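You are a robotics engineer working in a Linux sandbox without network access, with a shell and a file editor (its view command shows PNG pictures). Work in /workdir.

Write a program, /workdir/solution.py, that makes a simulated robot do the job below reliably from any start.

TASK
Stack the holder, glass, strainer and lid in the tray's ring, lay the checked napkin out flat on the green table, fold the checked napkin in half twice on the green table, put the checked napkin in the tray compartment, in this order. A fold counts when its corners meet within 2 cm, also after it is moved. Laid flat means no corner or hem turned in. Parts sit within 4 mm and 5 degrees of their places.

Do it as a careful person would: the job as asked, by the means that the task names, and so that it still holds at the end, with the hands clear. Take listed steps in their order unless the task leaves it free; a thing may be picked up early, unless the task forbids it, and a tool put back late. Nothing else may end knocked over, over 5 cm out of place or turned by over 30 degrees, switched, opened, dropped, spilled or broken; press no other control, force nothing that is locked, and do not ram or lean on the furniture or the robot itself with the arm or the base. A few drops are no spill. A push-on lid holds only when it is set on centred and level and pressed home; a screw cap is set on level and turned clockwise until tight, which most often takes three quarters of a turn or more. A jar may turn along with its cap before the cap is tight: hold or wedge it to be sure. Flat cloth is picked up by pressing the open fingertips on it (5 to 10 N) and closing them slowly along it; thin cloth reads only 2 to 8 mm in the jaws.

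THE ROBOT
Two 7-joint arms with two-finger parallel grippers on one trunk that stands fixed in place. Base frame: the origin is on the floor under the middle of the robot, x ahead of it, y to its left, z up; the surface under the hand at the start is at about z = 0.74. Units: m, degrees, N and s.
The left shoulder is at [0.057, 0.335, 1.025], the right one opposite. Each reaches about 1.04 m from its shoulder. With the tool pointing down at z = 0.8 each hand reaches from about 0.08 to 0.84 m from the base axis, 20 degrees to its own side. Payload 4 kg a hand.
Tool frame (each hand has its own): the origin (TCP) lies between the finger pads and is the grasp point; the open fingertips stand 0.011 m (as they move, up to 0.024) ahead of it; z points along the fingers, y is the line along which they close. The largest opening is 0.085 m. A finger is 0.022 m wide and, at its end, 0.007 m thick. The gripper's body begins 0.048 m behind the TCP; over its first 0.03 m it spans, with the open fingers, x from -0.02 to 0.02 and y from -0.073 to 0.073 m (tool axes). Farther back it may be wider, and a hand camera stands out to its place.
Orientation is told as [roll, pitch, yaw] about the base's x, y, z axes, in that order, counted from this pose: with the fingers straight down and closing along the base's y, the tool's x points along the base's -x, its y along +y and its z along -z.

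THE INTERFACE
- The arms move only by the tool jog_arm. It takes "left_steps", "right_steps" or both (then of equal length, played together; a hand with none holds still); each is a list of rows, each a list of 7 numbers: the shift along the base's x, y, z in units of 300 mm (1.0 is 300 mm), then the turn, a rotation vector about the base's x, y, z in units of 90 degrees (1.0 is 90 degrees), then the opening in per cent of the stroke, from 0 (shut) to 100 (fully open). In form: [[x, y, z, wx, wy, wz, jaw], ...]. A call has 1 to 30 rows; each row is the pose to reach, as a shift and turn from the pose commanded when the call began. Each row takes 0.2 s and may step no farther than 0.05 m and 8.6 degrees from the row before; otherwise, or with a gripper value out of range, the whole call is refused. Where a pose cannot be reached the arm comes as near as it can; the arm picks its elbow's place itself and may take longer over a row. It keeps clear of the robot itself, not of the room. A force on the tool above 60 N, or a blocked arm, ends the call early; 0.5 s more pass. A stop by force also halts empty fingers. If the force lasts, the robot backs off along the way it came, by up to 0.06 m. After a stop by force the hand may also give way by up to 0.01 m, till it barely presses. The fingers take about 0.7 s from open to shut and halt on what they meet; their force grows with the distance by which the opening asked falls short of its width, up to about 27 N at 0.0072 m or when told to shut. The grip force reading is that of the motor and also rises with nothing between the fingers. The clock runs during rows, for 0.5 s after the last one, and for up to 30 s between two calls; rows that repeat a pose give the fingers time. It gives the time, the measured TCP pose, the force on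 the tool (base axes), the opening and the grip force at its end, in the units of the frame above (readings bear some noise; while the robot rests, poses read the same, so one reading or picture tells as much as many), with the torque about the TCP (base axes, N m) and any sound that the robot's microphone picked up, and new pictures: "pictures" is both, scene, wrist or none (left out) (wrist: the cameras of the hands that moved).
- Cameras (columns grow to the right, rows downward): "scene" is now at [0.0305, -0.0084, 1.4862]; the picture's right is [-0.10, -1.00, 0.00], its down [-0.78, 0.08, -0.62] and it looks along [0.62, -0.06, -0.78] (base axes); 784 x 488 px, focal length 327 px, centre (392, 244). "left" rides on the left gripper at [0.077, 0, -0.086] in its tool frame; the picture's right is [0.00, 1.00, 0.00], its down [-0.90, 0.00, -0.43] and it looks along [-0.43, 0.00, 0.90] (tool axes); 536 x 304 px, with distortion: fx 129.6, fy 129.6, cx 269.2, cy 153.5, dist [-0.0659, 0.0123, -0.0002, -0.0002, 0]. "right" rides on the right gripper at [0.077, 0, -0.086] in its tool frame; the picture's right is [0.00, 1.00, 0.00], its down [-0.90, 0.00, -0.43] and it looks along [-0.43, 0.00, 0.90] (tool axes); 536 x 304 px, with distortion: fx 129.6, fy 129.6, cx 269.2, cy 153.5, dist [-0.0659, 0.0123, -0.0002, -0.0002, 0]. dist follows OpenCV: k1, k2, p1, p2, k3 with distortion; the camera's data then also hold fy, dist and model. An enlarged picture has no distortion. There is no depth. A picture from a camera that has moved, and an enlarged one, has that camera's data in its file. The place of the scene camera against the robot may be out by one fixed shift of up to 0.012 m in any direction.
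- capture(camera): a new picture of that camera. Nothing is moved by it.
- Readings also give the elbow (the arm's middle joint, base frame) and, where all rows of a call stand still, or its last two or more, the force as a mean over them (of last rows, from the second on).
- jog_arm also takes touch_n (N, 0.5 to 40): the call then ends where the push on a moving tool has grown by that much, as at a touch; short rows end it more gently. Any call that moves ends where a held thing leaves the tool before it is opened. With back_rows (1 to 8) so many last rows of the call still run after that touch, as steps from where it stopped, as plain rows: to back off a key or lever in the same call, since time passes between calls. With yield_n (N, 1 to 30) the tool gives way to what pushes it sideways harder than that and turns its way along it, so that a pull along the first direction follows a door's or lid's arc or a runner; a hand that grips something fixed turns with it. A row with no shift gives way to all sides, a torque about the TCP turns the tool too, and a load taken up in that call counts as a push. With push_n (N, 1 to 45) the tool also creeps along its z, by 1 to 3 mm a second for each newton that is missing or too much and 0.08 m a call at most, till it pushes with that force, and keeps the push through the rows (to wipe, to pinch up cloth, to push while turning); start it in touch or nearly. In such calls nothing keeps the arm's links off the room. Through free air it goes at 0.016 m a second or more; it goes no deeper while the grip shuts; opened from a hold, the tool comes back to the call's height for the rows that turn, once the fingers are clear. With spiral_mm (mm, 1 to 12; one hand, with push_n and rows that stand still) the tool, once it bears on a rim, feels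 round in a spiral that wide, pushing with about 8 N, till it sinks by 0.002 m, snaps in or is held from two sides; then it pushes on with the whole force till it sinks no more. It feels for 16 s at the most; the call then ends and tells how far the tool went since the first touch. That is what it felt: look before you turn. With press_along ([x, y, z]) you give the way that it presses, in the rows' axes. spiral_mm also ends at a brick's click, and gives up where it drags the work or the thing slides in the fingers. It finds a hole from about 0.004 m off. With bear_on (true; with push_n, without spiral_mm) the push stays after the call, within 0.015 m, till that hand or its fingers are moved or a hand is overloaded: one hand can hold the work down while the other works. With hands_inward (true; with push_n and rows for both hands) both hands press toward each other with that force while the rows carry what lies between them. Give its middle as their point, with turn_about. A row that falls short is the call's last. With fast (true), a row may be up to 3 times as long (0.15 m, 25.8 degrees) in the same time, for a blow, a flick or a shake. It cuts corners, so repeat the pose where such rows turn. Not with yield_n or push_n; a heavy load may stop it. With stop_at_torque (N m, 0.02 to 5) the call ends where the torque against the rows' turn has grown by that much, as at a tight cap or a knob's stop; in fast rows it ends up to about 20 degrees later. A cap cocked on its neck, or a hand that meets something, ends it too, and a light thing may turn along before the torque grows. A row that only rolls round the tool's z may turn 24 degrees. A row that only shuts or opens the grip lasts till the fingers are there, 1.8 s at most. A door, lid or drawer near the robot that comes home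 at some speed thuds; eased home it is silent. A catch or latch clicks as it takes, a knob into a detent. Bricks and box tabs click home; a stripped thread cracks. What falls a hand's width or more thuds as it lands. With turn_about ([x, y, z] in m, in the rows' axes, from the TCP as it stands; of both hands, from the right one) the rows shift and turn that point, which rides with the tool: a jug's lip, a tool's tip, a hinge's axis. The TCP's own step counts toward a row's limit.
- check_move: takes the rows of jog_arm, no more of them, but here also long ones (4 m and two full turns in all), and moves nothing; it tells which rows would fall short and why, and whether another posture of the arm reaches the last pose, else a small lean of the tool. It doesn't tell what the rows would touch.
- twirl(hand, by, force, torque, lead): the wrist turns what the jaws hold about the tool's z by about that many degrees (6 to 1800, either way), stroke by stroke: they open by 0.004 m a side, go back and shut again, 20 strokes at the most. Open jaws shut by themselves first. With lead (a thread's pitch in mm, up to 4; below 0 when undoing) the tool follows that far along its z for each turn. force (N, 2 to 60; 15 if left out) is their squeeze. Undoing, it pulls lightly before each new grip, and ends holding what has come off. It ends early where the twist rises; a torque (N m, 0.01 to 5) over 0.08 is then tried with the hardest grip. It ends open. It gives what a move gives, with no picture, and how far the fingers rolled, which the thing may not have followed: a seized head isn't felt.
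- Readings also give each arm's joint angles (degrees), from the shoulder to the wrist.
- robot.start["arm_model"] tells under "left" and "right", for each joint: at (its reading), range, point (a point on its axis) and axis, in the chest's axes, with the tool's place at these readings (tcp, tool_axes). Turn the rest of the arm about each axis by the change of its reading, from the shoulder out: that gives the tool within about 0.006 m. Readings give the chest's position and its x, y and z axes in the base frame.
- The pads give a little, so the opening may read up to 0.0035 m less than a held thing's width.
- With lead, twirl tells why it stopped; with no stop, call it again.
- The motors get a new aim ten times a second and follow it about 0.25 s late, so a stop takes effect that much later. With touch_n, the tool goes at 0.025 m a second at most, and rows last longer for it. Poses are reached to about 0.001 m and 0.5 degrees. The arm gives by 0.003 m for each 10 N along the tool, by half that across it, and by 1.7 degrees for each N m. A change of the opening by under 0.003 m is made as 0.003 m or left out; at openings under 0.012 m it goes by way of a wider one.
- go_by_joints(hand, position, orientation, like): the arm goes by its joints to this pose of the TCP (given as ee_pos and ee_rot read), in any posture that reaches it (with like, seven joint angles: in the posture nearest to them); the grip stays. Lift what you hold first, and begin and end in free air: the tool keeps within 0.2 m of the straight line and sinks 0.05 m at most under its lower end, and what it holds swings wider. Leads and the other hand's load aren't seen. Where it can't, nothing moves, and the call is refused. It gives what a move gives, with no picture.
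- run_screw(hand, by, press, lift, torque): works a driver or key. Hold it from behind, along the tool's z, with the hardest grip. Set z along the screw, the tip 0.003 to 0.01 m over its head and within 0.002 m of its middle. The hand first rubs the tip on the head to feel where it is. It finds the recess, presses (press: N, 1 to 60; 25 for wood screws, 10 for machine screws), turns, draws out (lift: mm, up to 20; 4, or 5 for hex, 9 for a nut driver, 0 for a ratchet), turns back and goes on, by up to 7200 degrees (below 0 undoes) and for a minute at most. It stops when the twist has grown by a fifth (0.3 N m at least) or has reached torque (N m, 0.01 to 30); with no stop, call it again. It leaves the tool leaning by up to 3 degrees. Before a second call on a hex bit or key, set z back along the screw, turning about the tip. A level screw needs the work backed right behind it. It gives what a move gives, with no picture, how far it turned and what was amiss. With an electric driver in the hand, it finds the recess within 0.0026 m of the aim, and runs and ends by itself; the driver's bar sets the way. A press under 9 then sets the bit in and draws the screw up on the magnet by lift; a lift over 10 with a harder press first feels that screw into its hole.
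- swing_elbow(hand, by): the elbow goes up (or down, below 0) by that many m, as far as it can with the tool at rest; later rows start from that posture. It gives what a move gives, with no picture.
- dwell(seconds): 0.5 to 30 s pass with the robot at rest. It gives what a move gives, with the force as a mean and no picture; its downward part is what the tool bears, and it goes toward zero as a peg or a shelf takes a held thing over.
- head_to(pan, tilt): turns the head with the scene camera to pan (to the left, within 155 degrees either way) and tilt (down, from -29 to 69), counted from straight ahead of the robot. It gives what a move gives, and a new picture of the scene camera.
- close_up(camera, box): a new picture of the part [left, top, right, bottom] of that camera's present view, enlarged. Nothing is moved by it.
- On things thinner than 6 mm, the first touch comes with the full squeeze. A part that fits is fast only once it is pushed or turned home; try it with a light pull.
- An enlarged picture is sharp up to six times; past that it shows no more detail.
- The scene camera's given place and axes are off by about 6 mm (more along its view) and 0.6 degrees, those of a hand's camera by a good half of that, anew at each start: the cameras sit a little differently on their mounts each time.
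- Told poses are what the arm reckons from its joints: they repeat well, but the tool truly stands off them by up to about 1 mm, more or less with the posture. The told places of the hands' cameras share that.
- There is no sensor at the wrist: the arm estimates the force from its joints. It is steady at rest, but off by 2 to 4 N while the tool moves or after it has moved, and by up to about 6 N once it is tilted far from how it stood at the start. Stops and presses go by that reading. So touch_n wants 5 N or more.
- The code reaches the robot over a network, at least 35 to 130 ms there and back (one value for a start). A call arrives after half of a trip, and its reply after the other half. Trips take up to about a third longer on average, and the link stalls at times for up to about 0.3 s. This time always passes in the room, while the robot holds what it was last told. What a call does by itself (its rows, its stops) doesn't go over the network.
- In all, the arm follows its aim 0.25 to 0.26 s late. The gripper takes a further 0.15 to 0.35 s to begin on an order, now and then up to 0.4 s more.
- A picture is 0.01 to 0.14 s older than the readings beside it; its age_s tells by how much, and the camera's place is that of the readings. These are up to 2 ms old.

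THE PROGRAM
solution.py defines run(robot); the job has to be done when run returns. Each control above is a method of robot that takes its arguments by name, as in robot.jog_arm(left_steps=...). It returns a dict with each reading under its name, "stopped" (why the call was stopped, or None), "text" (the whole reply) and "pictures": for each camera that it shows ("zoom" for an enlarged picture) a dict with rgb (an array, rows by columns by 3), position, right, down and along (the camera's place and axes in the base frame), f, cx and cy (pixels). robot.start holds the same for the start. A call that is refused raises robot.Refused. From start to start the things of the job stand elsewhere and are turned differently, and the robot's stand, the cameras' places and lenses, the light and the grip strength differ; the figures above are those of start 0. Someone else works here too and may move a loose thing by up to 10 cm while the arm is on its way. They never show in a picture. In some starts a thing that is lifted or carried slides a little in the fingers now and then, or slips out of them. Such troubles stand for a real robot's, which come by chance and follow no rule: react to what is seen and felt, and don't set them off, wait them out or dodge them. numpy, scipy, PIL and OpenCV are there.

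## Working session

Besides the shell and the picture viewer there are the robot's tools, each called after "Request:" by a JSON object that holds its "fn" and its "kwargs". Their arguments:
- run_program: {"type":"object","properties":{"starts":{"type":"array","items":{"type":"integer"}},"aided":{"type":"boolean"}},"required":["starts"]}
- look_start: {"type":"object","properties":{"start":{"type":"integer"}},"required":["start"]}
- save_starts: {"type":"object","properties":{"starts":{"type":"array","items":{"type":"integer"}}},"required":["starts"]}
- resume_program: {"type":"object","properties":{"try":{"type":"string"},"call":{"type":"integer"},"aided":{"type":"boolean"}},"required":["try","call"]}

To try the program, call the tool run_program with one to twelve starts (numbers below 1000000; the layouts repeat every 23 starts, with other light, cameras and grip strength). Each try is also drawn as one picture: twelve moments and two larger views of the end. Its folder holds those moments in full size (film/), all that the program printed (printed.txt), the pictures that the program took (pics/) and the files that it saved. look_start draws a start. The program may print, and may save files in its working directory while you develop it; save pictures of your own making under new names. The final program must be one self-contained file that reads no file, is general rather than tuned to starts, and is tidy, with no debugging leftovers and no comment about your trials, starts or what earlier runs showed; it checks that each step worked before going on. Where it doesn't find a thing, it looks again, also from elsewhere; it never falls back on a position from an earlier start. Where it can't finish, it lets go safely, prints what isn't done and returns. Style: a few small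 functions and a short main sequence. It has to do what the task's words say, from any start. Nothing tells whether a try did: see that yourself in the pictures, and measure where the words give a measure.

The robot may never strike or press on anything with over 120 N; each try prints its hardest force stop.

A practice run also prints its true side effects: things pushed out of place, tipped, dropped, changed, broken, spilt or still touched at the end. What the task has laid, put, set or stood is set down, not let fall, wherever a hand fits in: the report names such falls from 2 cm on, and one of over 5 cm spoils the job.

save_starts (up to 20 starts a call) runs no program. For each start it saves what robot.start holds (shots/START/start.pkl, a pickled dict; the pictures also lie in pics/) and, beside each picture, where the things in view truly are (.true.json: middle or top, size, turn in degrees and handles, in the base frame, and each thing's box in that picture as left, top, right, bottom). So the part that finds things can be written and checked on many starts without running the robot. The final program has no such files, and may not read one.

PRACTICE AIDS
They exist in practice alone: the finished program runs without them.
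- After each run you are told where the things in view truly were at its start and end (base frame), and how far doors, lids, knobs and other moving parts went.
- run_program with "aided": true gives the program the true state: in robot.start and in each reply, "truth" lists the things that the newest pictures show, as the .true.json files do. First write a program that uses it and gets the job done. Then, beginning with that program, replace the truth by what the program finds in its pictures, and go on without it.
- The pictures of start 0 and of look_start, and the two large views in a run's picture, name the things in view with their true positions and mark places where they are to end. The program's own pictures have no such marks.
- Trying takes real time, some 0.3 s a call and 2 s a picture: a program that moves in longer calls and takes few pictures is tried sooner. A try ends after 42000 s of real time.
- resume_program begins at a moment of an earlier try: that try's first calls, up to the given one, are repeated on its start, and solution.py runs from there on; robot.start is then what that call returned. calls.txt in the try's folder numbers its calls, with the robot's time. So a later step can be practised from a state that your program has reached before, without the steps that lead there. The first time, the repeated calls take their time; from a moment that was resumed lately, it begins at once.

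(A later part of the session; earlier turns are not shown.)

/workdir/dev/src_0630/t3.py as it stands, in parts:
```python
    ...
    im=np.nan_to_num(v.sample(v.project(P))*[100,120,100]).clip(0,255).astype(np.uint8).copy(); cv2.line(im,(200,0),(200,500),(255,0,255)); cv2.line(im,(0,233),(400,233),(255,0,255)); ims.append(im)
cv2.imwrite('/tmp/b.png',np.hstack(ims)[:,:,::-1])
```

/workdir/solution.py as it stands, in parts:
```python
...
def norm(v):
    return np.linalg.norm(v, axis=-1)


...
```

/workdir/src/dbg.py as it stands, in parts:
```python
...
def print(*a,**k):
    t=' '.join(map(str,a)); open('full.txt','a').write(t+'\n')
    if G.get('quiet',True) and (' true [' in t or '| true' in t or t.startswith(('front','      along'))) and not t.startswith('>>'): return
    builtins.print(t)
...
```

Request:
{"fn": "run_program", "kwargs": {"starts": [438,439,440,441,442,443,444,445,446,447,448,449]}}

```text
start 438: the program ran to its end; ended at 314 s after 204 calls; force stops 0; side effects: none; picture: runs/129_start438/film.png
truly, at the start (base frame, m): glass holder middle [0.712, 0.372, 0.774], turned 6.0 degrees; tea glass middle [0.578, 0.415, 0.795], turned -13.0 degrees; tea strainer middle [0.47, 0.384, 0.783], turned -90.0 degrees; strainer lid middle [0.389, 0.403, 0.766], turned 74.0 degrees; checked napkin middle [0.562, -0.107, 0.751], its own corners [[0.485, 0.031, 0.741], [0.366, -0.135, 0.741], [0.649, -0.214, 0.741], [0.757, -0.072, 0.741]], 57% lying open; green table top [0.665, 0.11, 0.74], turned -90.0 degrees; tray compartment top [0.478, 0.195, 0.746], turned -90.0 degrees; narrow board middle [0.525, 0.384, 0.746], turned -90.0 degrees; tea tray middle [0.53, 0.195, 0.75], turned -90.0 degrees
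truly, at the end (base frame, m): glass holder middle [0.65, 0.187, 0.775], turned -38.0 degrees; tea glass middle [0.64, 0.195, 0.801], turned -6.0 degrees; tea strainer middle [0.639, 0.195, 0.824], turned -90.0 degrees; strainer lid middle [0.639, 0.195, 0.863], turned 74.0 degrees; checked napkin middle [0.481, 0.208, 0.749], its own corners [[0.407, 0.127, 0.747], [0.413, 0.129, 0.753], [0.413, 0.131, 0.75], [0.406, 0.128, 0.747]], 27% lying open; green table top [0.665, 0.11, 0.74], turned -90.0 degrees; tray compartment top [0.478, 0.195, 0.746], turned -90.0 degrees; narrow board middle [0.525, 0.384, 0.746], turned -90.0 degrees
The job is done.

start 439: the program ran to its end; ended at 379 s after 261 calls; force stops 0; side effects: none; picture: runs/129_start439/film.png
truly, at the start (base frame, m): glass holder middle [0.749, 0.306, 0.781], turned 66.0 degrees; tea glass middle [0.658, 0.25, 0.795], turned -90.0 degrees; tea strainer middle [0.575, 0.25, 0.783], turned -90.0 degrees; strainer lid middle [0.496, 0.31, 0.763], turned -103.0 degrees; checked napkin middle [0.634, -0.294, 0.752], its own corners [[0.567, -0.177, 0.741], [0.437, -0.3, 0.741], [0.71, -0.409, 0.741], [0.832, -0.28, 0.741]], 56% lying open; green table top [0.765, -0.04, 0.74], turned -90.0 degrees; tray compartment top [0.578, 0.045, 0.746], turned -90.0 degrees; narrow board middle [0.63, 0.25, 0.746], turned -90.0 degrees; tea tray middle [0.63, 0.045, 0.75], turned -90.0 degrees
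truly, at the end (base frame, m): glass holder middle [0.735, 0.057, 0.775], turned 112.0 degrees; tea glass middle [0.741, 0.045, 0.801], turned -70.0 degrees; tea strainer middle [0.741, 0.045, 0.824], turned -90.0 degrees; strainer lid middle [0.741, 0.045, 0.863], turned -119.0 degrees; checked napkin middle [0.573, 0.054, 0.749], its own corners [[0.501, -0.023, 0.747], [0.502, -0.027, 0.751], [0.501, -0.022, 0.749], [0.501, -0.025, 0.748]], 26% lying open; green table top [0.765, -0.04, 0.74], turned -90.0 degrees; tray compartment top [0.578, 0.045, 0.746], turned -90.0 degrees; narrow board middle [0.63, 0.25, 0.746], turned -90.0 degrees
truly, parts that move: work kitchen light switch turns from 0 (shut) to 14 (open) degrees: 14 at the start, 14 to 14 on the way, 14 at the end; shoe brush drawer slides from 0 (shut) to 192 (open) mm: 0 at the start, 0 to 0 on the way, 0 at the end
The job is done.

start 440: the program ran to its end; ended at 347 s after 231 calls; force stops 0; side effects: none; picture: runs/129_start440/film.png
truly, at the start (base frame, m): glass holder middle [0.725, 0.345, 0.781], turned -28.0 degrees; tea glass middle [0.616, 0.324, 0.795], turned -86.0 degrees; tea strainer middle [0.533, 0.319, 0.783], turned -86.0 degrees; strainer lid middle [0.447, 0.345, 0.766], turned 120.0 degrees; checked napkin middle [0.639, -0.208, 0.752], its own corners [[0.576, -0.089, 0.74], [0.441, -0.213, 0.741], [0.714, -0.323, 0.741], [0.837, -0.195, 0.741]], 56% lying open; green table top [0.715, 0.01, 0.74], turned -90.0 degrees; tray compartment top [0.528, 0.095, 0.746], turned -90.0 degrees; tea tray middle [0.58, 0.095, 0.75], turned -90.0 degrees; narrow board middle [0.588, 0.322, 0.746], turned -86.0 degrees
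truly, at the end (base frame, m): glass holder middle [0.7, 0.086, 0.775], turned -39.0 degrees; tea glass middle [0.69, 0.094, 0.801], turned -86.0 degrees; tea strainer middle [0.691, 0.095, 0.824], turned -87.0 degrees; strainer lid middle [0.692, 0.094, 0.863], turned 116.0 degrees; checked napkin middle [0.526, 0.091, 0.749], its own corners [[0.454, 0.008, 0.747], [0.442, 0.044, 0.747], [0.46, 0.009, 0.75], [0.449, 0.006, 0.747]], 27% lying open; green table top [0.715, 0.01, 0.74], turned -90.0 degrees; tray compartment top [0.528, 0.095, 0.746], turned -90.0 degrees; narrow board middle [0.588, 0.322, 0.746], turned -86.0 degrees
truly, parts that move: shoe brush drawer slides from 0 (shut) to 192 (open) mm: 0 at the start, 0 to 0 on the way, 0 at the end
The job is done.

start 441: the program ran to its end; ended at 351 s after 234 calls; force stops 0; side effects: none; picture: runs/129_start441/film.png
truly, at the start (base frame, m): glass holder middle [0.757, 0.297, 0.781], turned -31.0 degrees; tea glass middle [0.642, 0.241, 0.795], turned -90.0 degrees; tea strainer middle [0.559, 0.241, 0.783], turned -90.0 degrees; strainer lid middle [0.467, 0.233, 0.766], turned -126.0 degrees; checked napkin middle [0.623, -0.239, 0.751], its own corners [[0.542, -0.101, 0.741], [0.428, -0.27, 0.741], [0.712, -0.345, 0.741], [0.818, -0.202, 0.741]], 57% lying open; green table top [0.765, -0.04, 0.74], turned -90.0 degrees; tray compartment top [0.578, 0.045, 0.746], turned -90.0 degrees; narrow board middle [0.614, 0.241, 0.746], turned -90.0 degrees; tea tray middle [0.63, 0.045, 0.75], turned -90.0 degrees
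truly, at the end (base frame, m): glass holder middle [0.747, 0.034, 0.775], turned -56.0 degrees; tea glass middle [0.74, 0.044, 0.801], turned -91.0 degrees; tea strainer middle [0.741, 0.044, 0.824], turned -91.0 degrees; strainer lid middle [0.741, 0.045, 0.863], turned -126.0 degrees; checked napkin middle [0.575, 0.052, 0.749], its own corners [[0.505, -0.029, 0.747], [0.505, -0.027, 0.751], [0.506, -0.022, 0.749], [0.503, -0.029, 0.747]], 26% lying open; green table top [0.765, -0.04, 0.74], turned -90.0 degrees; tray compartment top [0.578, 0.045, 0.746], turned -90.0 degrees; narrow board middle [0.614, 0.241, 0.746], turned -90.0 degrees
truly, parts that move: shoe brush drawer slides from 0 (shut) to 192 (open) mm: 0 at the start, 0 to 0 on the way, 0 at the end; work kitchen light switch turns from 0 (shut) to 14 (open) degrees: 14 at the start, 14 to 14 on the way, 14 at the end
The job is done.

start 442: the program ran to its end; ended at 289 s after 198 calls; force stops 0; side effects: none; picture: runs/129_start442/film.png
truly, at the start (base frame, m): glass holder middle [0.727, 0.334, 0.781], turned -103.0 degrees; tea glass middle [0.639, 0.361, 0.795], turned -103.0 degrees; tea strainer middle [0.558, 0.38, 0.783], turned -103.0 degrees; strainer lid middle [0.485, 0.397, 0.766], turned -103.0 degrees; checked napkin middle [0.629, -0.196, 0.751], its own corners [[0.565, -0.05, 0.741], [0.432, -0.204, 0.741], [0.705, -0.308, 0.741], [0.827, -0.18, 0.741]], 57% lying open; green table top [0.715, 0.06, 0.74], turned -90.0 degrees; tray compartment top [0.528, 0.145, 0.746], turned -90.0 degrees; narrow board middle [0.611, 0.367, 0.746], turned -103.0 degrees; tea tray middle [0.58, 0.145, 0.75], turned -90.0 degrees
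truly, at the end (base frame, m): glass holder middle [0.694, 0.132, 0.775], turned -70.0 degrees; tea glass middle [0.69, 0.145, 0.801], turned -103.0 degrees; tea strainer middle [0.691, 0.146, 0.824], turned -103.0 degrees; strainer lid middle [0.69, 0.146, 0.863], turned -103.0 degrees; checked napkin middle [0.524, 0.153, 0.749], its own corners [[0.45, 0.072, 0.747], [0.457, 0.072, 0.753], [0.457, 0.076, 0.749], [0.452, 0.072, 0.747]], 27% lying open; green table top [0.715, 0.06, 0.74], turned -90.0 degrees; tray compartment top [0.528, 0.145, 0.746], turned -90.0 degrees; narrow board middle [0.611, 0.367, 0.746], turned -103.0 degrees
The job is done.

start 443: the program ran to its end; ended at 275 s after 199 calls; force stops 0; side effects: none; picture: runs/129_start443/film.png
truly, at the start (base frame, m): glass holder middle [0.777, 0.372, 0.776], turned 22.0 degrees; tea glass middle [0.672, 0.272, 0.795], turned -98.0 degrees; tea strainer middle [0.592, 0.304, 0.783], turned -90.0 degrees; strainer lid middle [0.491, 0.316, 0.766], turned 114.0 degrees; checked napkin middle [0.642, -0.208, 0.751], its own corners [[0.565, -0.07, 0.741], [0.446, -0.236, 0.741], [0.729, -0.315, 0.741], [0.837, -0.173, 0.741]], 57% lying open; green table top [0.765, 0.01, 0.74], turned -90.0 degrees; tray compartment top [0.578, 0.095, 0.746], turned -90.0 degrees; narrow board middle [0.647, 0.304, 0.746], turned -90.0 degrees; tea tray middle [0.63, 0.095, 0.75], turned -90.0 degrees
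truly, at the end (base frame, m): glass holder middle [0.751, 0.088, 0.775], turned -32.0 degrees; tea glass middle [0.74, 0.095, 0.801], turned -97.0 degrees; tea strainer middle [0.738, 0.096, 0.824], turned -94.0 degrees; strainer lid middle [0.738, 0.095, 0.863], turned 114.0 degrees; checked napkin middle [0.576, 0.108, 0.749], its own corners [[0.5, 0.028, 0.747], [0.509, 0.028, 0.753], [0.511, 0.03, 0.749], [0.498, 0.029, 0.747]], 27% lying open; green table top [0.765, 0.01, 0.74], turned -90.0 degrees; tray compartment top [0.578, 0.095, 0.746], turned -90.0 degrees; narrow board middle [0.647, 0.304, 0.746], turned -90.0 degrees
truly, parts that move: shoe brush drawer slides from 0 (shut) to 192 (open) mm: 0 at the start, 0 to 0 on the way, 0 at the end
The job is done.

start 444: the program ran to its end; ended at 303 s after 203 calls; force stops 0; side effects: none; picture: runs/129_start444/film.png
truly, at the start (base frame, m): glass holder middle [0.737, 0.384, 0.781], turned 103.0 degrees; tea glass middle [0.612, 0.44, 0.795], turned 26.0 degrees; tea strainer middle [0.5, 0.398, 0.783], turned -90.0 degrees; strainer lid middle [0.416, 0.385, 0.766], turned 75.0 degrees; checked napkin middle [0.581, -0.125, 0.751], its own corners [[0.513, 0.02, 0.741], [0.383, -0.137, 0.741], [0.66, -0.237, 0.741], [0.778, -0.106, 0.741]], 57% lying open; green table top [0.715, 0.11, 0.74], turned -90.0 degrees; tray compartment top [0.528, 0.195, 0.746], turned -90.0 degrees; narrow board middle [0.58, 0.4, 0.746], turned -90.0 degrees; tea tray middle [0.58, 0.195, 0.75], turned -90.0 degrees
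truly, at the end (base frame, m): glass holder middle [0.686, 0.207, 0.775], turned 111.0 degrees; tea glass middle [0.691, 0.194, 0.801], turned 37.0 degrees; tea strainer middle [0.69, 0.194, 0.824], turned -88.0 degrees; strainer lid middle [0.69, 0.193, 0.863], turned 74.0 degrees; checked napkin middle [0.526, 0.205, 0.749], its own corners [[0.453, 0.125, 0.747], [0.456, 0.127, 0.749], [0.455, 0.13, 0.749], [0.452, 0.127, 0.747]], 26% lying open; green table top [0.715, 0.11, 0.74], turned -90.0 degrees; tray compartment top [0.528, 0.195, 0.746], turned -90.0 degrees; narrow board middle [0.58, 0.4, 0.746], turned -90.0 degrees
The job is done.

start 445: the program ran to its end; ended at 297 s after 200 calls; force stops 0; side effects: none; picture: runs/129_start445/film.png
truly, at the start (base frame, m): glass holder middle [0.71, 0.41, 0.781], turned -175.0 degrees; tea glass middle [0.607, 0.386, 0.795], turned -93.0 degrees; tea strainer middle [0.524, 0.389, 0.783], turned -93.0 degrees; strainer lid middle [0.405, 0.379, 0.764], turned -83.0 degrees; checked napkin middle [0.64, -0.091, 0.752], its own corners [[0.557, 0.015, 0.741], [0.445, -0.126, 0.741], [0.732, -0.193, 0.741], [0.834, -0.049, 0.741]], 56% lying open; green table top [0.715, 0.11, 0.74], turned -90.0 degrees; tray compartment top [0.528, 0.195, 0.746], turned -90.0 degrees; narrow board middle [0.579, 0.387, 0.746], turned -93.0 degrees; tea tray middle [0.58, 0.195, 0.75], turned -90.0 degrees
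truly, at the end (base frame, m): glass holder middle [0.685, 0.185, 0.775], turned -118.0 degrees; tea glass middle [0.69, 0.196, 0.801], turned -136.0 degrees; tea strainer middle [0.69, 0.196, 0.824], turned -92.0 degrees; strainer lid middle [0.69, 0.195, 0.863], turned -160.0 degrees; checked napkin middle [0.525, 0.206, 0.749], its own corners [[0.45, 0.13, 0.747], [0.456, 0.124, 0.75], [0.458, 0.131, 0.749], [0.447, 0.129, 0.748]], 27% lying open; green table top [0.715, 0.11, 0.74], turned -90.0 degrees; tray compartment top [0.528, 0.195, 0.746], turned -90.0 degrees; narrow board middle [0.579, 0.387, 0.746], turned -93.0 degrees
truly, parts that move: work kitchen light switch turns from 0 (shut) to 14 (open) degrees: 14 at the start, 14 to 14 on the way, 14 at the end
The job is done.

start 446: the program ran to its end; ended at 301 s after 200 calls; force stops 0; side effects: none; picture: runs/129_start446/film.png
truly, at the start (base frame, m): glass holder middle [0.715, 0.295, 0.781], turned 126.0 degrees; tea glass middle [0.617, 0.291, 0.795], turned -89.0 degrees; tea strainer middle [0.509, 0.339, 0.783], turned -1.0 degrees; strainer lid middle [0.416, 0.312, 0.764], turned -89.0 degrees; checked napkin middle [0.666, -0.23, 0.751], its own corners [[0.591, -0.117, 0.74], [0.469, -0.248, 0.741], [0.751, -0.339, 0.741], [0.862, -0.201, 0.741]], 56% lying open; green table top [0.715, 0.01, 0.74], turned -90.0 degrees; tray compartment top [0.528, 0.095, 0.746], turned -90.0 degrees; narrow board middle [0.589, 0.291, 0.746], turned -89.0 degrees; tea tray middle [0.58, 0.095, 0.75], turned -90.0 degrees
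truly, at the end (base frame, m): glass holder middle [0.685, 0.107, 0.775], turned 106.0 degrees; tea glass middle [0.689, 0.094, 0.801], turned -49.0 degrees; tea strainer middle [0.69, 0.095, 0.824], turned -1.0 degrees; strainer lid middle [0.691, 0.095, 0.863], turned 37.0 degrees; checked napkin middle [0.526, 0.104, 0.749], its own corners [[0.451, 0.029, 0.747], [0.454, 0.024, 0.751], [0.457, 0.027, 0.749], [0.446, 0.028, 0.747]], 27% lying open; green table top [0.715, 0.01, 0.74], turned -90.0 degrees; tray compartment top [0.528, 0.095, 0.746], turned -90.0 degrees; narrow board middle [0.589, 0.291, 0.746], turned -89.0 degrees
truly, parts that move: work kitchen light switch turns from 0 (shut) to 14 (open) degrees: 14 at the start, 14 to 14 on the way, 14 at the end
The job is done.

start 447: the program ran to its end; ended at 317 s after 204 calls; force stops 0; side effects: none; picture: runs/129_start447/film.png
truly, at the start (base frame, m): glass holder middle [0.788, 0.284, 0.781], turned 33.0 degrees; tea glass middle [0.66, 0.287, 0.795], turned -92.0 degrees; tea strainer middle [0.577, 0.29, 0.783], turned -92.0 degrees; strainer lid middle [0.475, 0.351, 0.764], turned 128.0 degrees; checked napkin middle [0.713, -0.197, 0.752], its own corners [[0.604, -0.117, 0.74], [0.537, -0.286, 0.741], [0.83, -0.269, 0.741], [0.887, -0.101, 0.741]], 56% lying open; green table top [0.765, 0.01, 0.74], turned -90.0 degrees; tray compartment top [0.578, 0.095, 0.746], turned -90.0 degrees; narrow board middle [0.632, 0.288, 0.746], turned -92.0 degrees; tea tray middle [0.63, 0.095, 0.75], turned -90.0 degrees
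truly, at the end (base frame, m): glass holder middle [0.751, 0.088, 0.775], turned -37.0 degrees; tea glass middle [0.74, 0.094, 0.801], turned -31.0 degrees; tea strainer middle [0.742, 0.094, 0.824], turned -93.0 degrees; strainer lid middle [0.741, 0.094, 0.863], turned 106.0 degrees; checked napkin middle [0.575, 0.103, 0.749], its own corners [[0.504, 0.026, 0.747], [0.503, 0.022, 0.75], [0.504, 0.028, 0.749], [0.5, 0.024, 0.748]], 27% lying open; green table top [0.765, 0.01, 0.74], turned -90.0 degrees; tray compartment top [0.578, 0.095, 0.746], turned -90.0 degrees; narrow board middle [0.632, 0.288, 0.746], turned -92.0 degrees
The job is done.

start 448: the program ran to its end; ended at 282 s after 195 calls; force stops 0; side effects: none; picture: runs/129_start448/film.png
truly, at the start (base frame, m): glass holder middle [0.782, 0.239, 0.781], turned 29.0 degrees; tea glass middle [0.66, 0.256, 0.795], turned -89.0 degrees; tea strainer middle [0.577, 0.255, 0.783], turned -89.0 degrees; strainer lid middle [0.474, 0.264, 0.766], turned 79.0 degrees; checked napkin middle [0.706, -0.291, 0.751], its own corners [[0.594, -0.214, 0.741], [0.532, -0.385, 0.741], [0.824, -0.359, 0.741], [0.878, -0.192, 0.741]], 56% lying open; green table top [0.765, -0.04, 0.74], turned -90.0 degrees; tray compartment top [0.578, 0.045, 0.746], turned -90.0 degrees; narrow board middle [0.632, 0.256, 0.746], turned -89.0 degrees; tea tray middle [0.63, 0.045, 0.75], turned -90.0 degrees
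truly, at the end (base frame, m): glass holder middle [0.75, 0.038, 0.775], turned -35.0 degrees; tea glass middle [0.738, 0.045, 0.801], turned -78.0 degrees; tea strainer middle [0.739, 0.045, 0.824], turned -89.0 degrees; strainer lid middle [0.738, 0.044, 0.863], turned 79.0 degrees; checked napkin middle [0.574, 0.06, 0.749], its own corners [[0.501, -0.016, 0.747], [0.503, -0.019, 0.752], [0.503, -0.016, 0.749], [0.495, -0.016, 0.748]], 27% lying open; green table top [0.765, -0.04, 0.74], turned -90.0 degrees; tray compartment top [0.578, 0.045, 0.746], turned -90.0 degrees; narrow board middle [0.632, 0.256, 0.746], turned -89.0 degrees
The job is done.

start 449: the program ran to its end; ended at 301 s after 197 calls; force stops 0; side effects: none; picture: runs/129_start449/film.png
truly, at the start (base frame, m): glass holder middle [0.774, 0.299, 0.781], turned 52.0 degrees; tea glass middle [0.666, 0.276, 0.795], turned 157.0 degrees; tea strainer middle [0.568, 0.302, 0.783], turned -88.0 degrees; strainer lid middle [0.478, 0.36, 0.763], turned 128.0 degrees; checked napkin middle [0.677, -0.258, 0.752], its own corners [[0.564, -0.18, 0.74], [0.504, -0.352, 0.741], [0.796, -0.327, 0.741], [0.849, -0.158, 0.741]], 57% lying open; green table top [0.765, 0.01, 0.74], turned -90.0 degrees; tray compartment top [0.578, 0.095, 0.746], turned -90.0 degrees; narrow board middle [0.623, 0.304, 0.746], turned -88.0 degrees; tea tray middle [0.63, 0.095, 0.75], turned -90.0 degrees
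truly, at the end (base frame, m): glass holder middle [0.75, 0.103, 0.775], turned 42.0 degrees; tea glass middle [0.739, 0.095, 0.801], turned 159.0 degrees; tea strainer middle [0.739, 0.096, 0.824], turned -89.0 degrees; strainer lid middle [0.74, 0.095, 0.863], turned 97.0 degrees; checked napkin middle [0.578, 0.1, 0.749], its own corners [[0.505, 0.023, 0.747], [0.511, 0.02, 0.753], [0.513, 0.021, 0.749], [0.5, 0.022, 0.747]], 28% lying open; green table top [0.765, 0.01, 0.74], turned -90.0 degrees; tray compartment top [0.578, 0.095, 0.746], turned -90.0 degrees; narrow board middle [0.623, 0.304, 0.746], turned -88.0 degrees
The job is done.
```

```bash
cd /workdir; cmp solution.py src/old/solution_129.py && echo same; python3 - <<'E'
import numpy as np
R={438:([0.64,0.195],[[0.65,0.187],-38],[[0.64,0.195],[0.639,0.195],[0.639,0.195]],[[0.407,0.127,0.747],[0.413,0.129,0.753],[0.413,0.131,0.75],[0.406,0.128,0.747]]),
439:([0.74,0.045],[[0.735,0.057],112],[[0.741,0.045]]*3,[[0.501,-0.023,0.747],[0.502,-0.027,0.751],[0.501,-0.022,0.749],[0.501,-0.025,0.748]]),
440:([0.69,0.095],[[0.7,0.086],-39],[[0.69,0.094],[0.691,0.095],[0.692,0.094]],[[0.454,0.008,0.747],[0.442,0.044,0.747],[0.46,0.009,0.75],[0.449,0.006,0.747]]),
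441:([0.74,0.045],[[0.747,0.034],-56],[[0.74,0.044],[0.741,0.044],[0.741,0.045]],[[0.505,-0.029,0.747],[0.505,-0.027,0.751],[0.506,-0.022,0.749],[0.503,-0.029,0.747]]),
442:([0.69,0.145],[[0.694,0.132],-70],[[0.69,0.145],[0.691,0.146],[0.69,0.146]],[[0.45,0.072,0.747],[0.457,0.072,0.753],[0.457,0.076,0.749],[0.452,0.072,0.747]]),
443:([0.74,0.095],[[0.751,0.088],-32],[[0.74,0.095],[0.738,0.096],[0.738,0.095]],[[0.5,0.028,0.747],[0.509,0.028,0.753],[0.511,0.03,0.749],[0.498,0.029,0.747]]),
444:([0.69,0.195],[[0.686,0.207],111],[[0.691,0.194],[0.69,0.194],[0.69,0.193]],[[0.453,0.125,0.747],[0.456,0.127,0.749],[0.455,0.13,0.749],[0.452,0.127,0.747]]),
445:([0.69,0.195],[[0.685,0.185],-118],[[0.69,0.196],[0.69,0.196],[0.69,0.195]],[[0.45,0.13,0.747],[0.456,0.124,0.75],[0.458,0.131,0.749],[0.447,0.129,0.748]]),
446:([0.69,0.095],[[0.685,0.107],106],[[0.689,0.094],[0.69,0.095],[0.691,0.095]],[[0.451,0.029,0.747],[0.454,0.024,0.751],[0.457,0.027,0.749],[0.446,0.028,0.747]]),
447:([0.74,0.095],[[0.751,0.088],-37],[[0.74,0.094],[0.742,0.094],[0.741,0.094]],[[0.504,0.026,0.747],[0.503,0.022,0.75],[0.504,0.028,0.749],[0.5,0.024,0.748]]),
448:([0.74,0.045],[[0.75,0.038],-35],[[0.738,0.045],[0.739,0.045],[0.738,0.044]],[[0.501,-0.016,0.747],[0.503,-0.019,0.752],[0.503,-0.016,0.749],[0.495,-0.016,0.748]]),
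449:([0.74,0.095],[[0.75,0.103],42],[[0.739,0.095],[0.739,0.096],[0.74,0.095]],[[0.505,0.023,0.747],[0.511,0.02,0.753],[0.513,0.021,0.749],[0.5,0.022,0.747]])}
for s,(ring,(h,y),parts,c) in R.items():
    c=np.array(c); ax=np.array(h)-0.013*np.array([np.cos(np.radians(y)),np.sin(np.radians(y))])
    print(s,'corners',round(1000*max(np.linalg.norm(a-b) for a in c for b in c)),'parts',[round(1000*float(np.linalg.norm(np.array(p)-ring)),1) for p in [ax]+parts])
E
cat src/ck.py
```

```text
same
438 corners 9 parts [0.2, 0.0, 1.0, 1.0]
439 corners 6 parts [0.1, 1.0, 1.0, 1.0]
440 corners 39 parts [0.8, 1.0, 1.0, 2.2]
441 corners 8 parts [0.3, 1.0, 1.4, 1.0]
442 corners 9 parts [0.9, 0.0, 1.4, 1.0]
443 corners 13 parts [0.1, 0.0, 2.2, 2.0]
444 corners 6 parts [0.7, 1.4, 1.0, 2.0]
445 corners 11 parts [1.8, 1.0, 1.0, 0.0]
446 corners 11 parts [1.5, 1.4, 0.0, 1.0]
447 corners 6 parts [1.0, 1.0, 2.2, 1.4]
448 corners 9 parts [0.8, 2.0, 1.0, 2.2]
449 corners 13 parts [0.8, 1.0, 1.4, 0.0]
"""Stage pictures of unaided runs: flat, fold 1, fold 2, end."""
import sys,glob,json,os
exec(open('core.py').read()+open('see.py').read()+open('parts.py').read()+open('napkin.py').read())
def load(p):
    d=json.load(open(p[:-4]+'.json')); d['rgb']=cv2.imread(p)[...,::-1].copy(); return d
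def stages(run):
    ps=sorted(glob.glob(run+'/pics/*_zoom.png'),key=lambda p:int(os.path.basename(p).split('_')[0]))
    green=table_green(load(ps[0])); out={}
    for p in ps:
        d=load(p)
        if d['position'][2]<1.4 or d['rgb'].shape[1]<300: continue
        v=View(d,green); n=spot_napkin(v)
        if not n: continue
        k='flat' if n.share>0.89 else 'f1' if 'flat' in out and 0.44<n.share<0.56 and min(norm(n.corners-np.roll(n.corners,1,0)))<0.19 and 'f1' not in out else 'f2' if 'f1' in out and 0.21<n.share<0.3 and 'f2' not in out else None
        if k=='flat' and 'f1' in out: k=None
        if k: out[k]=(d,v,n)
        if n.share>0.15: last=(d,v,n)
    out['end']=last
    return out
def plan(d,v,n,half=0.2,px=300):
    c=n.centre; t=np.linspace(half,-half,px); g=np.stack([*np.meshgrid(c[0]+t,c[1]+t,indexing='ij'),np.full((px,px),n.corners[0][2])],-1)
    return np.uint8(np.nan_to_num(v.sample(v.project(g),np.float32(d['rgb']))))
if __name__=='__main__':
    rows=[]
    for run in sorted(glob.glob('/workdir/runs/'+sys.argv[1]+'*')):
        s=stages(run); ims=[]
        for k,h in (('flat',0.2),('f1',0.19),('f2',0.11),('end',0.13)):
            im=plan(*s[k],h,240) if k in s else np.zeros((240,240,3),np.uint8); cv2.putText(im,run[-3:]+' '+k,(3,14),0,0.5,(255,255,255),1); ims.append(im)
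        rows.append(np.hstack(ims)); print(run[-3:],{k:round(v[2].share,3) for k,v in s.items()})
    rows+=[np.zeros_like(rows[0])]*(len(rows)%2); h=len(rows)//2
    cv2.imwrite('/tmp/a.png',np.hstack([np.vstack(rows[:h]),np.vstack(rows[h:])])[...,::-1])
```

```bash
cd /workdir/src; timeout 500 python3 ck.py 129; tail -50 ../runs/129_start440/calls.txt | tr '\n' ';' | cut -c1-1500; ls ../runs/129_start440/pics | grep png | tail -24 | tr '\n' ' '
```

```text
438 {'flat': 0.982, 'f1': 0.501, 'f2': 0.259, 'end': 0.269}
439 {'flat': 0.945, 'f1': 0.493, 'f2': 0.245, 'end': 0.257}
440 {'flat': 0.955, 'f1': 0.488, 'f2': 0.246, 'end': 0.27}
441 {'flat': 0.972, 'f1': 0.498, 'f2': 0.248, 'end': 0.259}
442 {'flat': 0.982, 'f1': 0.507, 'f2': 0.251, 'end': 0.272}
443 {'flat': 0.959, 'f1': 0.497, 'f2': 0.251, 'end': 0.264}
444 {'flat': 0.956, 'f1': 0.498, 'f2': 0.242, 'end': 0.258}
445 {'flat': 0.979, 'f1': 0.498, 'f2': 0.25, 'end': 0.268}
446 {'flat': 0.978, 'f1': 0.508, 'f2': 0.254, 'end': 0.275}
447 {'flat': 0.97, 'f1': 0.497, 'f2': 0.249, 'end': 0.267}
448 {'flat': 0.976, 'f1': 0.502, 'f2': 0.252, 'end': 0.263}
449 {'flat': 0.971, 'f1': 0.488, 'f2': 0.248, 'end': 0.269}
182 265.3 s jog_arm;183 265.4 s close_up;184 266.8 s jog_arm;185 266.9 s close_up;186 267.9 s jog_arm;187 269.4 s jog_arm;188 270.4 s jog_arm;189 272.1 s jog_arm;190 273.3 s jog_arm;191 274.2 s jog_arm;192 275.8 s jog_arm;193 277.1 s jog_arm;194 281.7 s jog_arm;195 282.5 s jog_arm;196 282.6 s close_up;197 287.3 s jog_arm;198 288.3 s jog_arm;199 289.4 s jog_arm;200 289.5 s close_up;201 290.9 s jog_arm;202 290.9 s close_up;203 292.0 s jog_arm;204 294.0 s jog_arm;205 295.5 s jog_arm;206 297.0 s jog_arm;207 302.8 s jog_arm;208 304.4 s jog_arm;209 305.7 s jog_arm;210 310.3 s jog_arm;211 311.3 s jog_arm;212 311.4 s close_up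;213 316.0 s jog_arm;214 317.0 s jog_arm;215 318.1 s jog_arm;216 318.2 s close_up;217 319.5 s jog_arm;218 319.6 s close_up;219 320.6 s jog_arm;220 322.6 s jog_arm;221 323.6 s jog_arm;222 324.6 s jog_arm;223 330.3 s jog_arm;224 336.9 s jog_arm;225 338.3 s jog_arm;226 340.6 s jog_arm;227 342.0 s jog_arm;228 346.3 s jog_arm;229 346.4 s close_up;230 346.5 s close_up;231 347.0 s close_up;
153_zoom.png 157_zoom.png 163_zoom.png 167_zoom.png 168_zoom.png 169_zoom.png 171_zoom.png 186_zoom.png 189_zoom.png 190_zoom.png 193_zoom.png 205_zoom.png 209_zoom.png 213_zoom.png 215_zoom.png 227_zoom.png 232_zoom.png 234_zoom.png 245_zoom.png 249_zoom.png 252_zoom.png 264_zoom.png 265_zoom.png 266_zoom.png 
```

View /tmp/a.png

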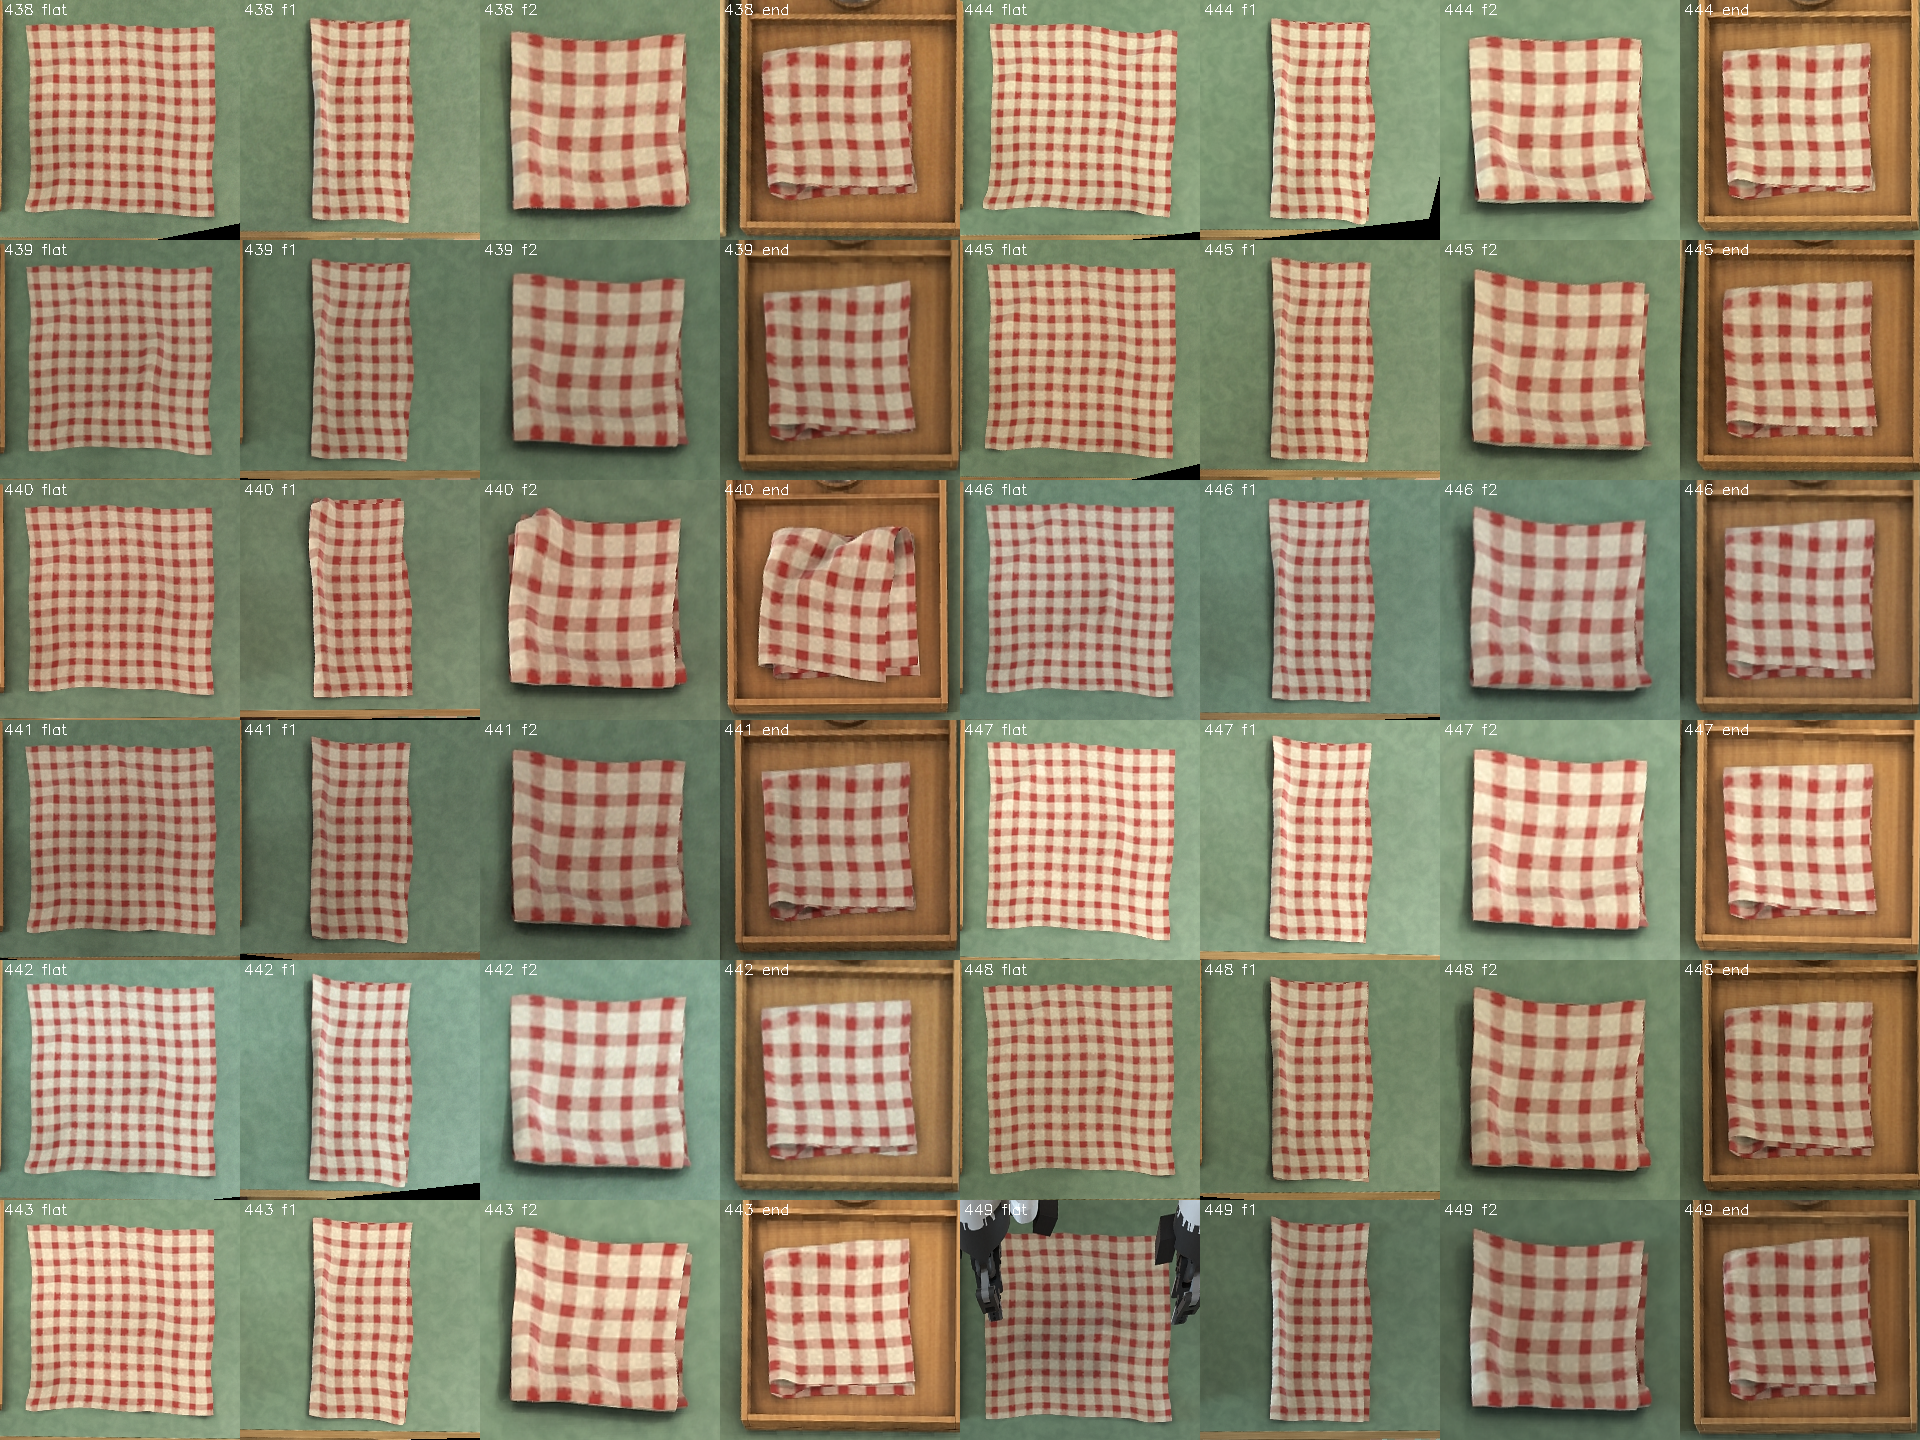

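```bash
cd /workdir; python3 - <<'E'
import cv2,numpy as np
ims=[]
for n in (205,209,213,215,227,232,234,245,249,252,264,265):
    im=cv2.imread(f'runs/129_start440/pics/{n}_zoom.png'); im=cv2.resize(im,(480,int(480*im.shape[0]/im.shape[1]))); o=np.zeros((360,480,3),np.uint8); o[:min(360,im.shape[0])]=im[:360]; cv2.putText(o,str(n),(3,16),0,0.6,(0,255,255),2); ims.append(o)
cv2.imwrite('/tmp/b.png',np.vstack([np.hstack(ims[i:i+4]) for i in (0,4,8)]))
E
```

```text
(no output)
```

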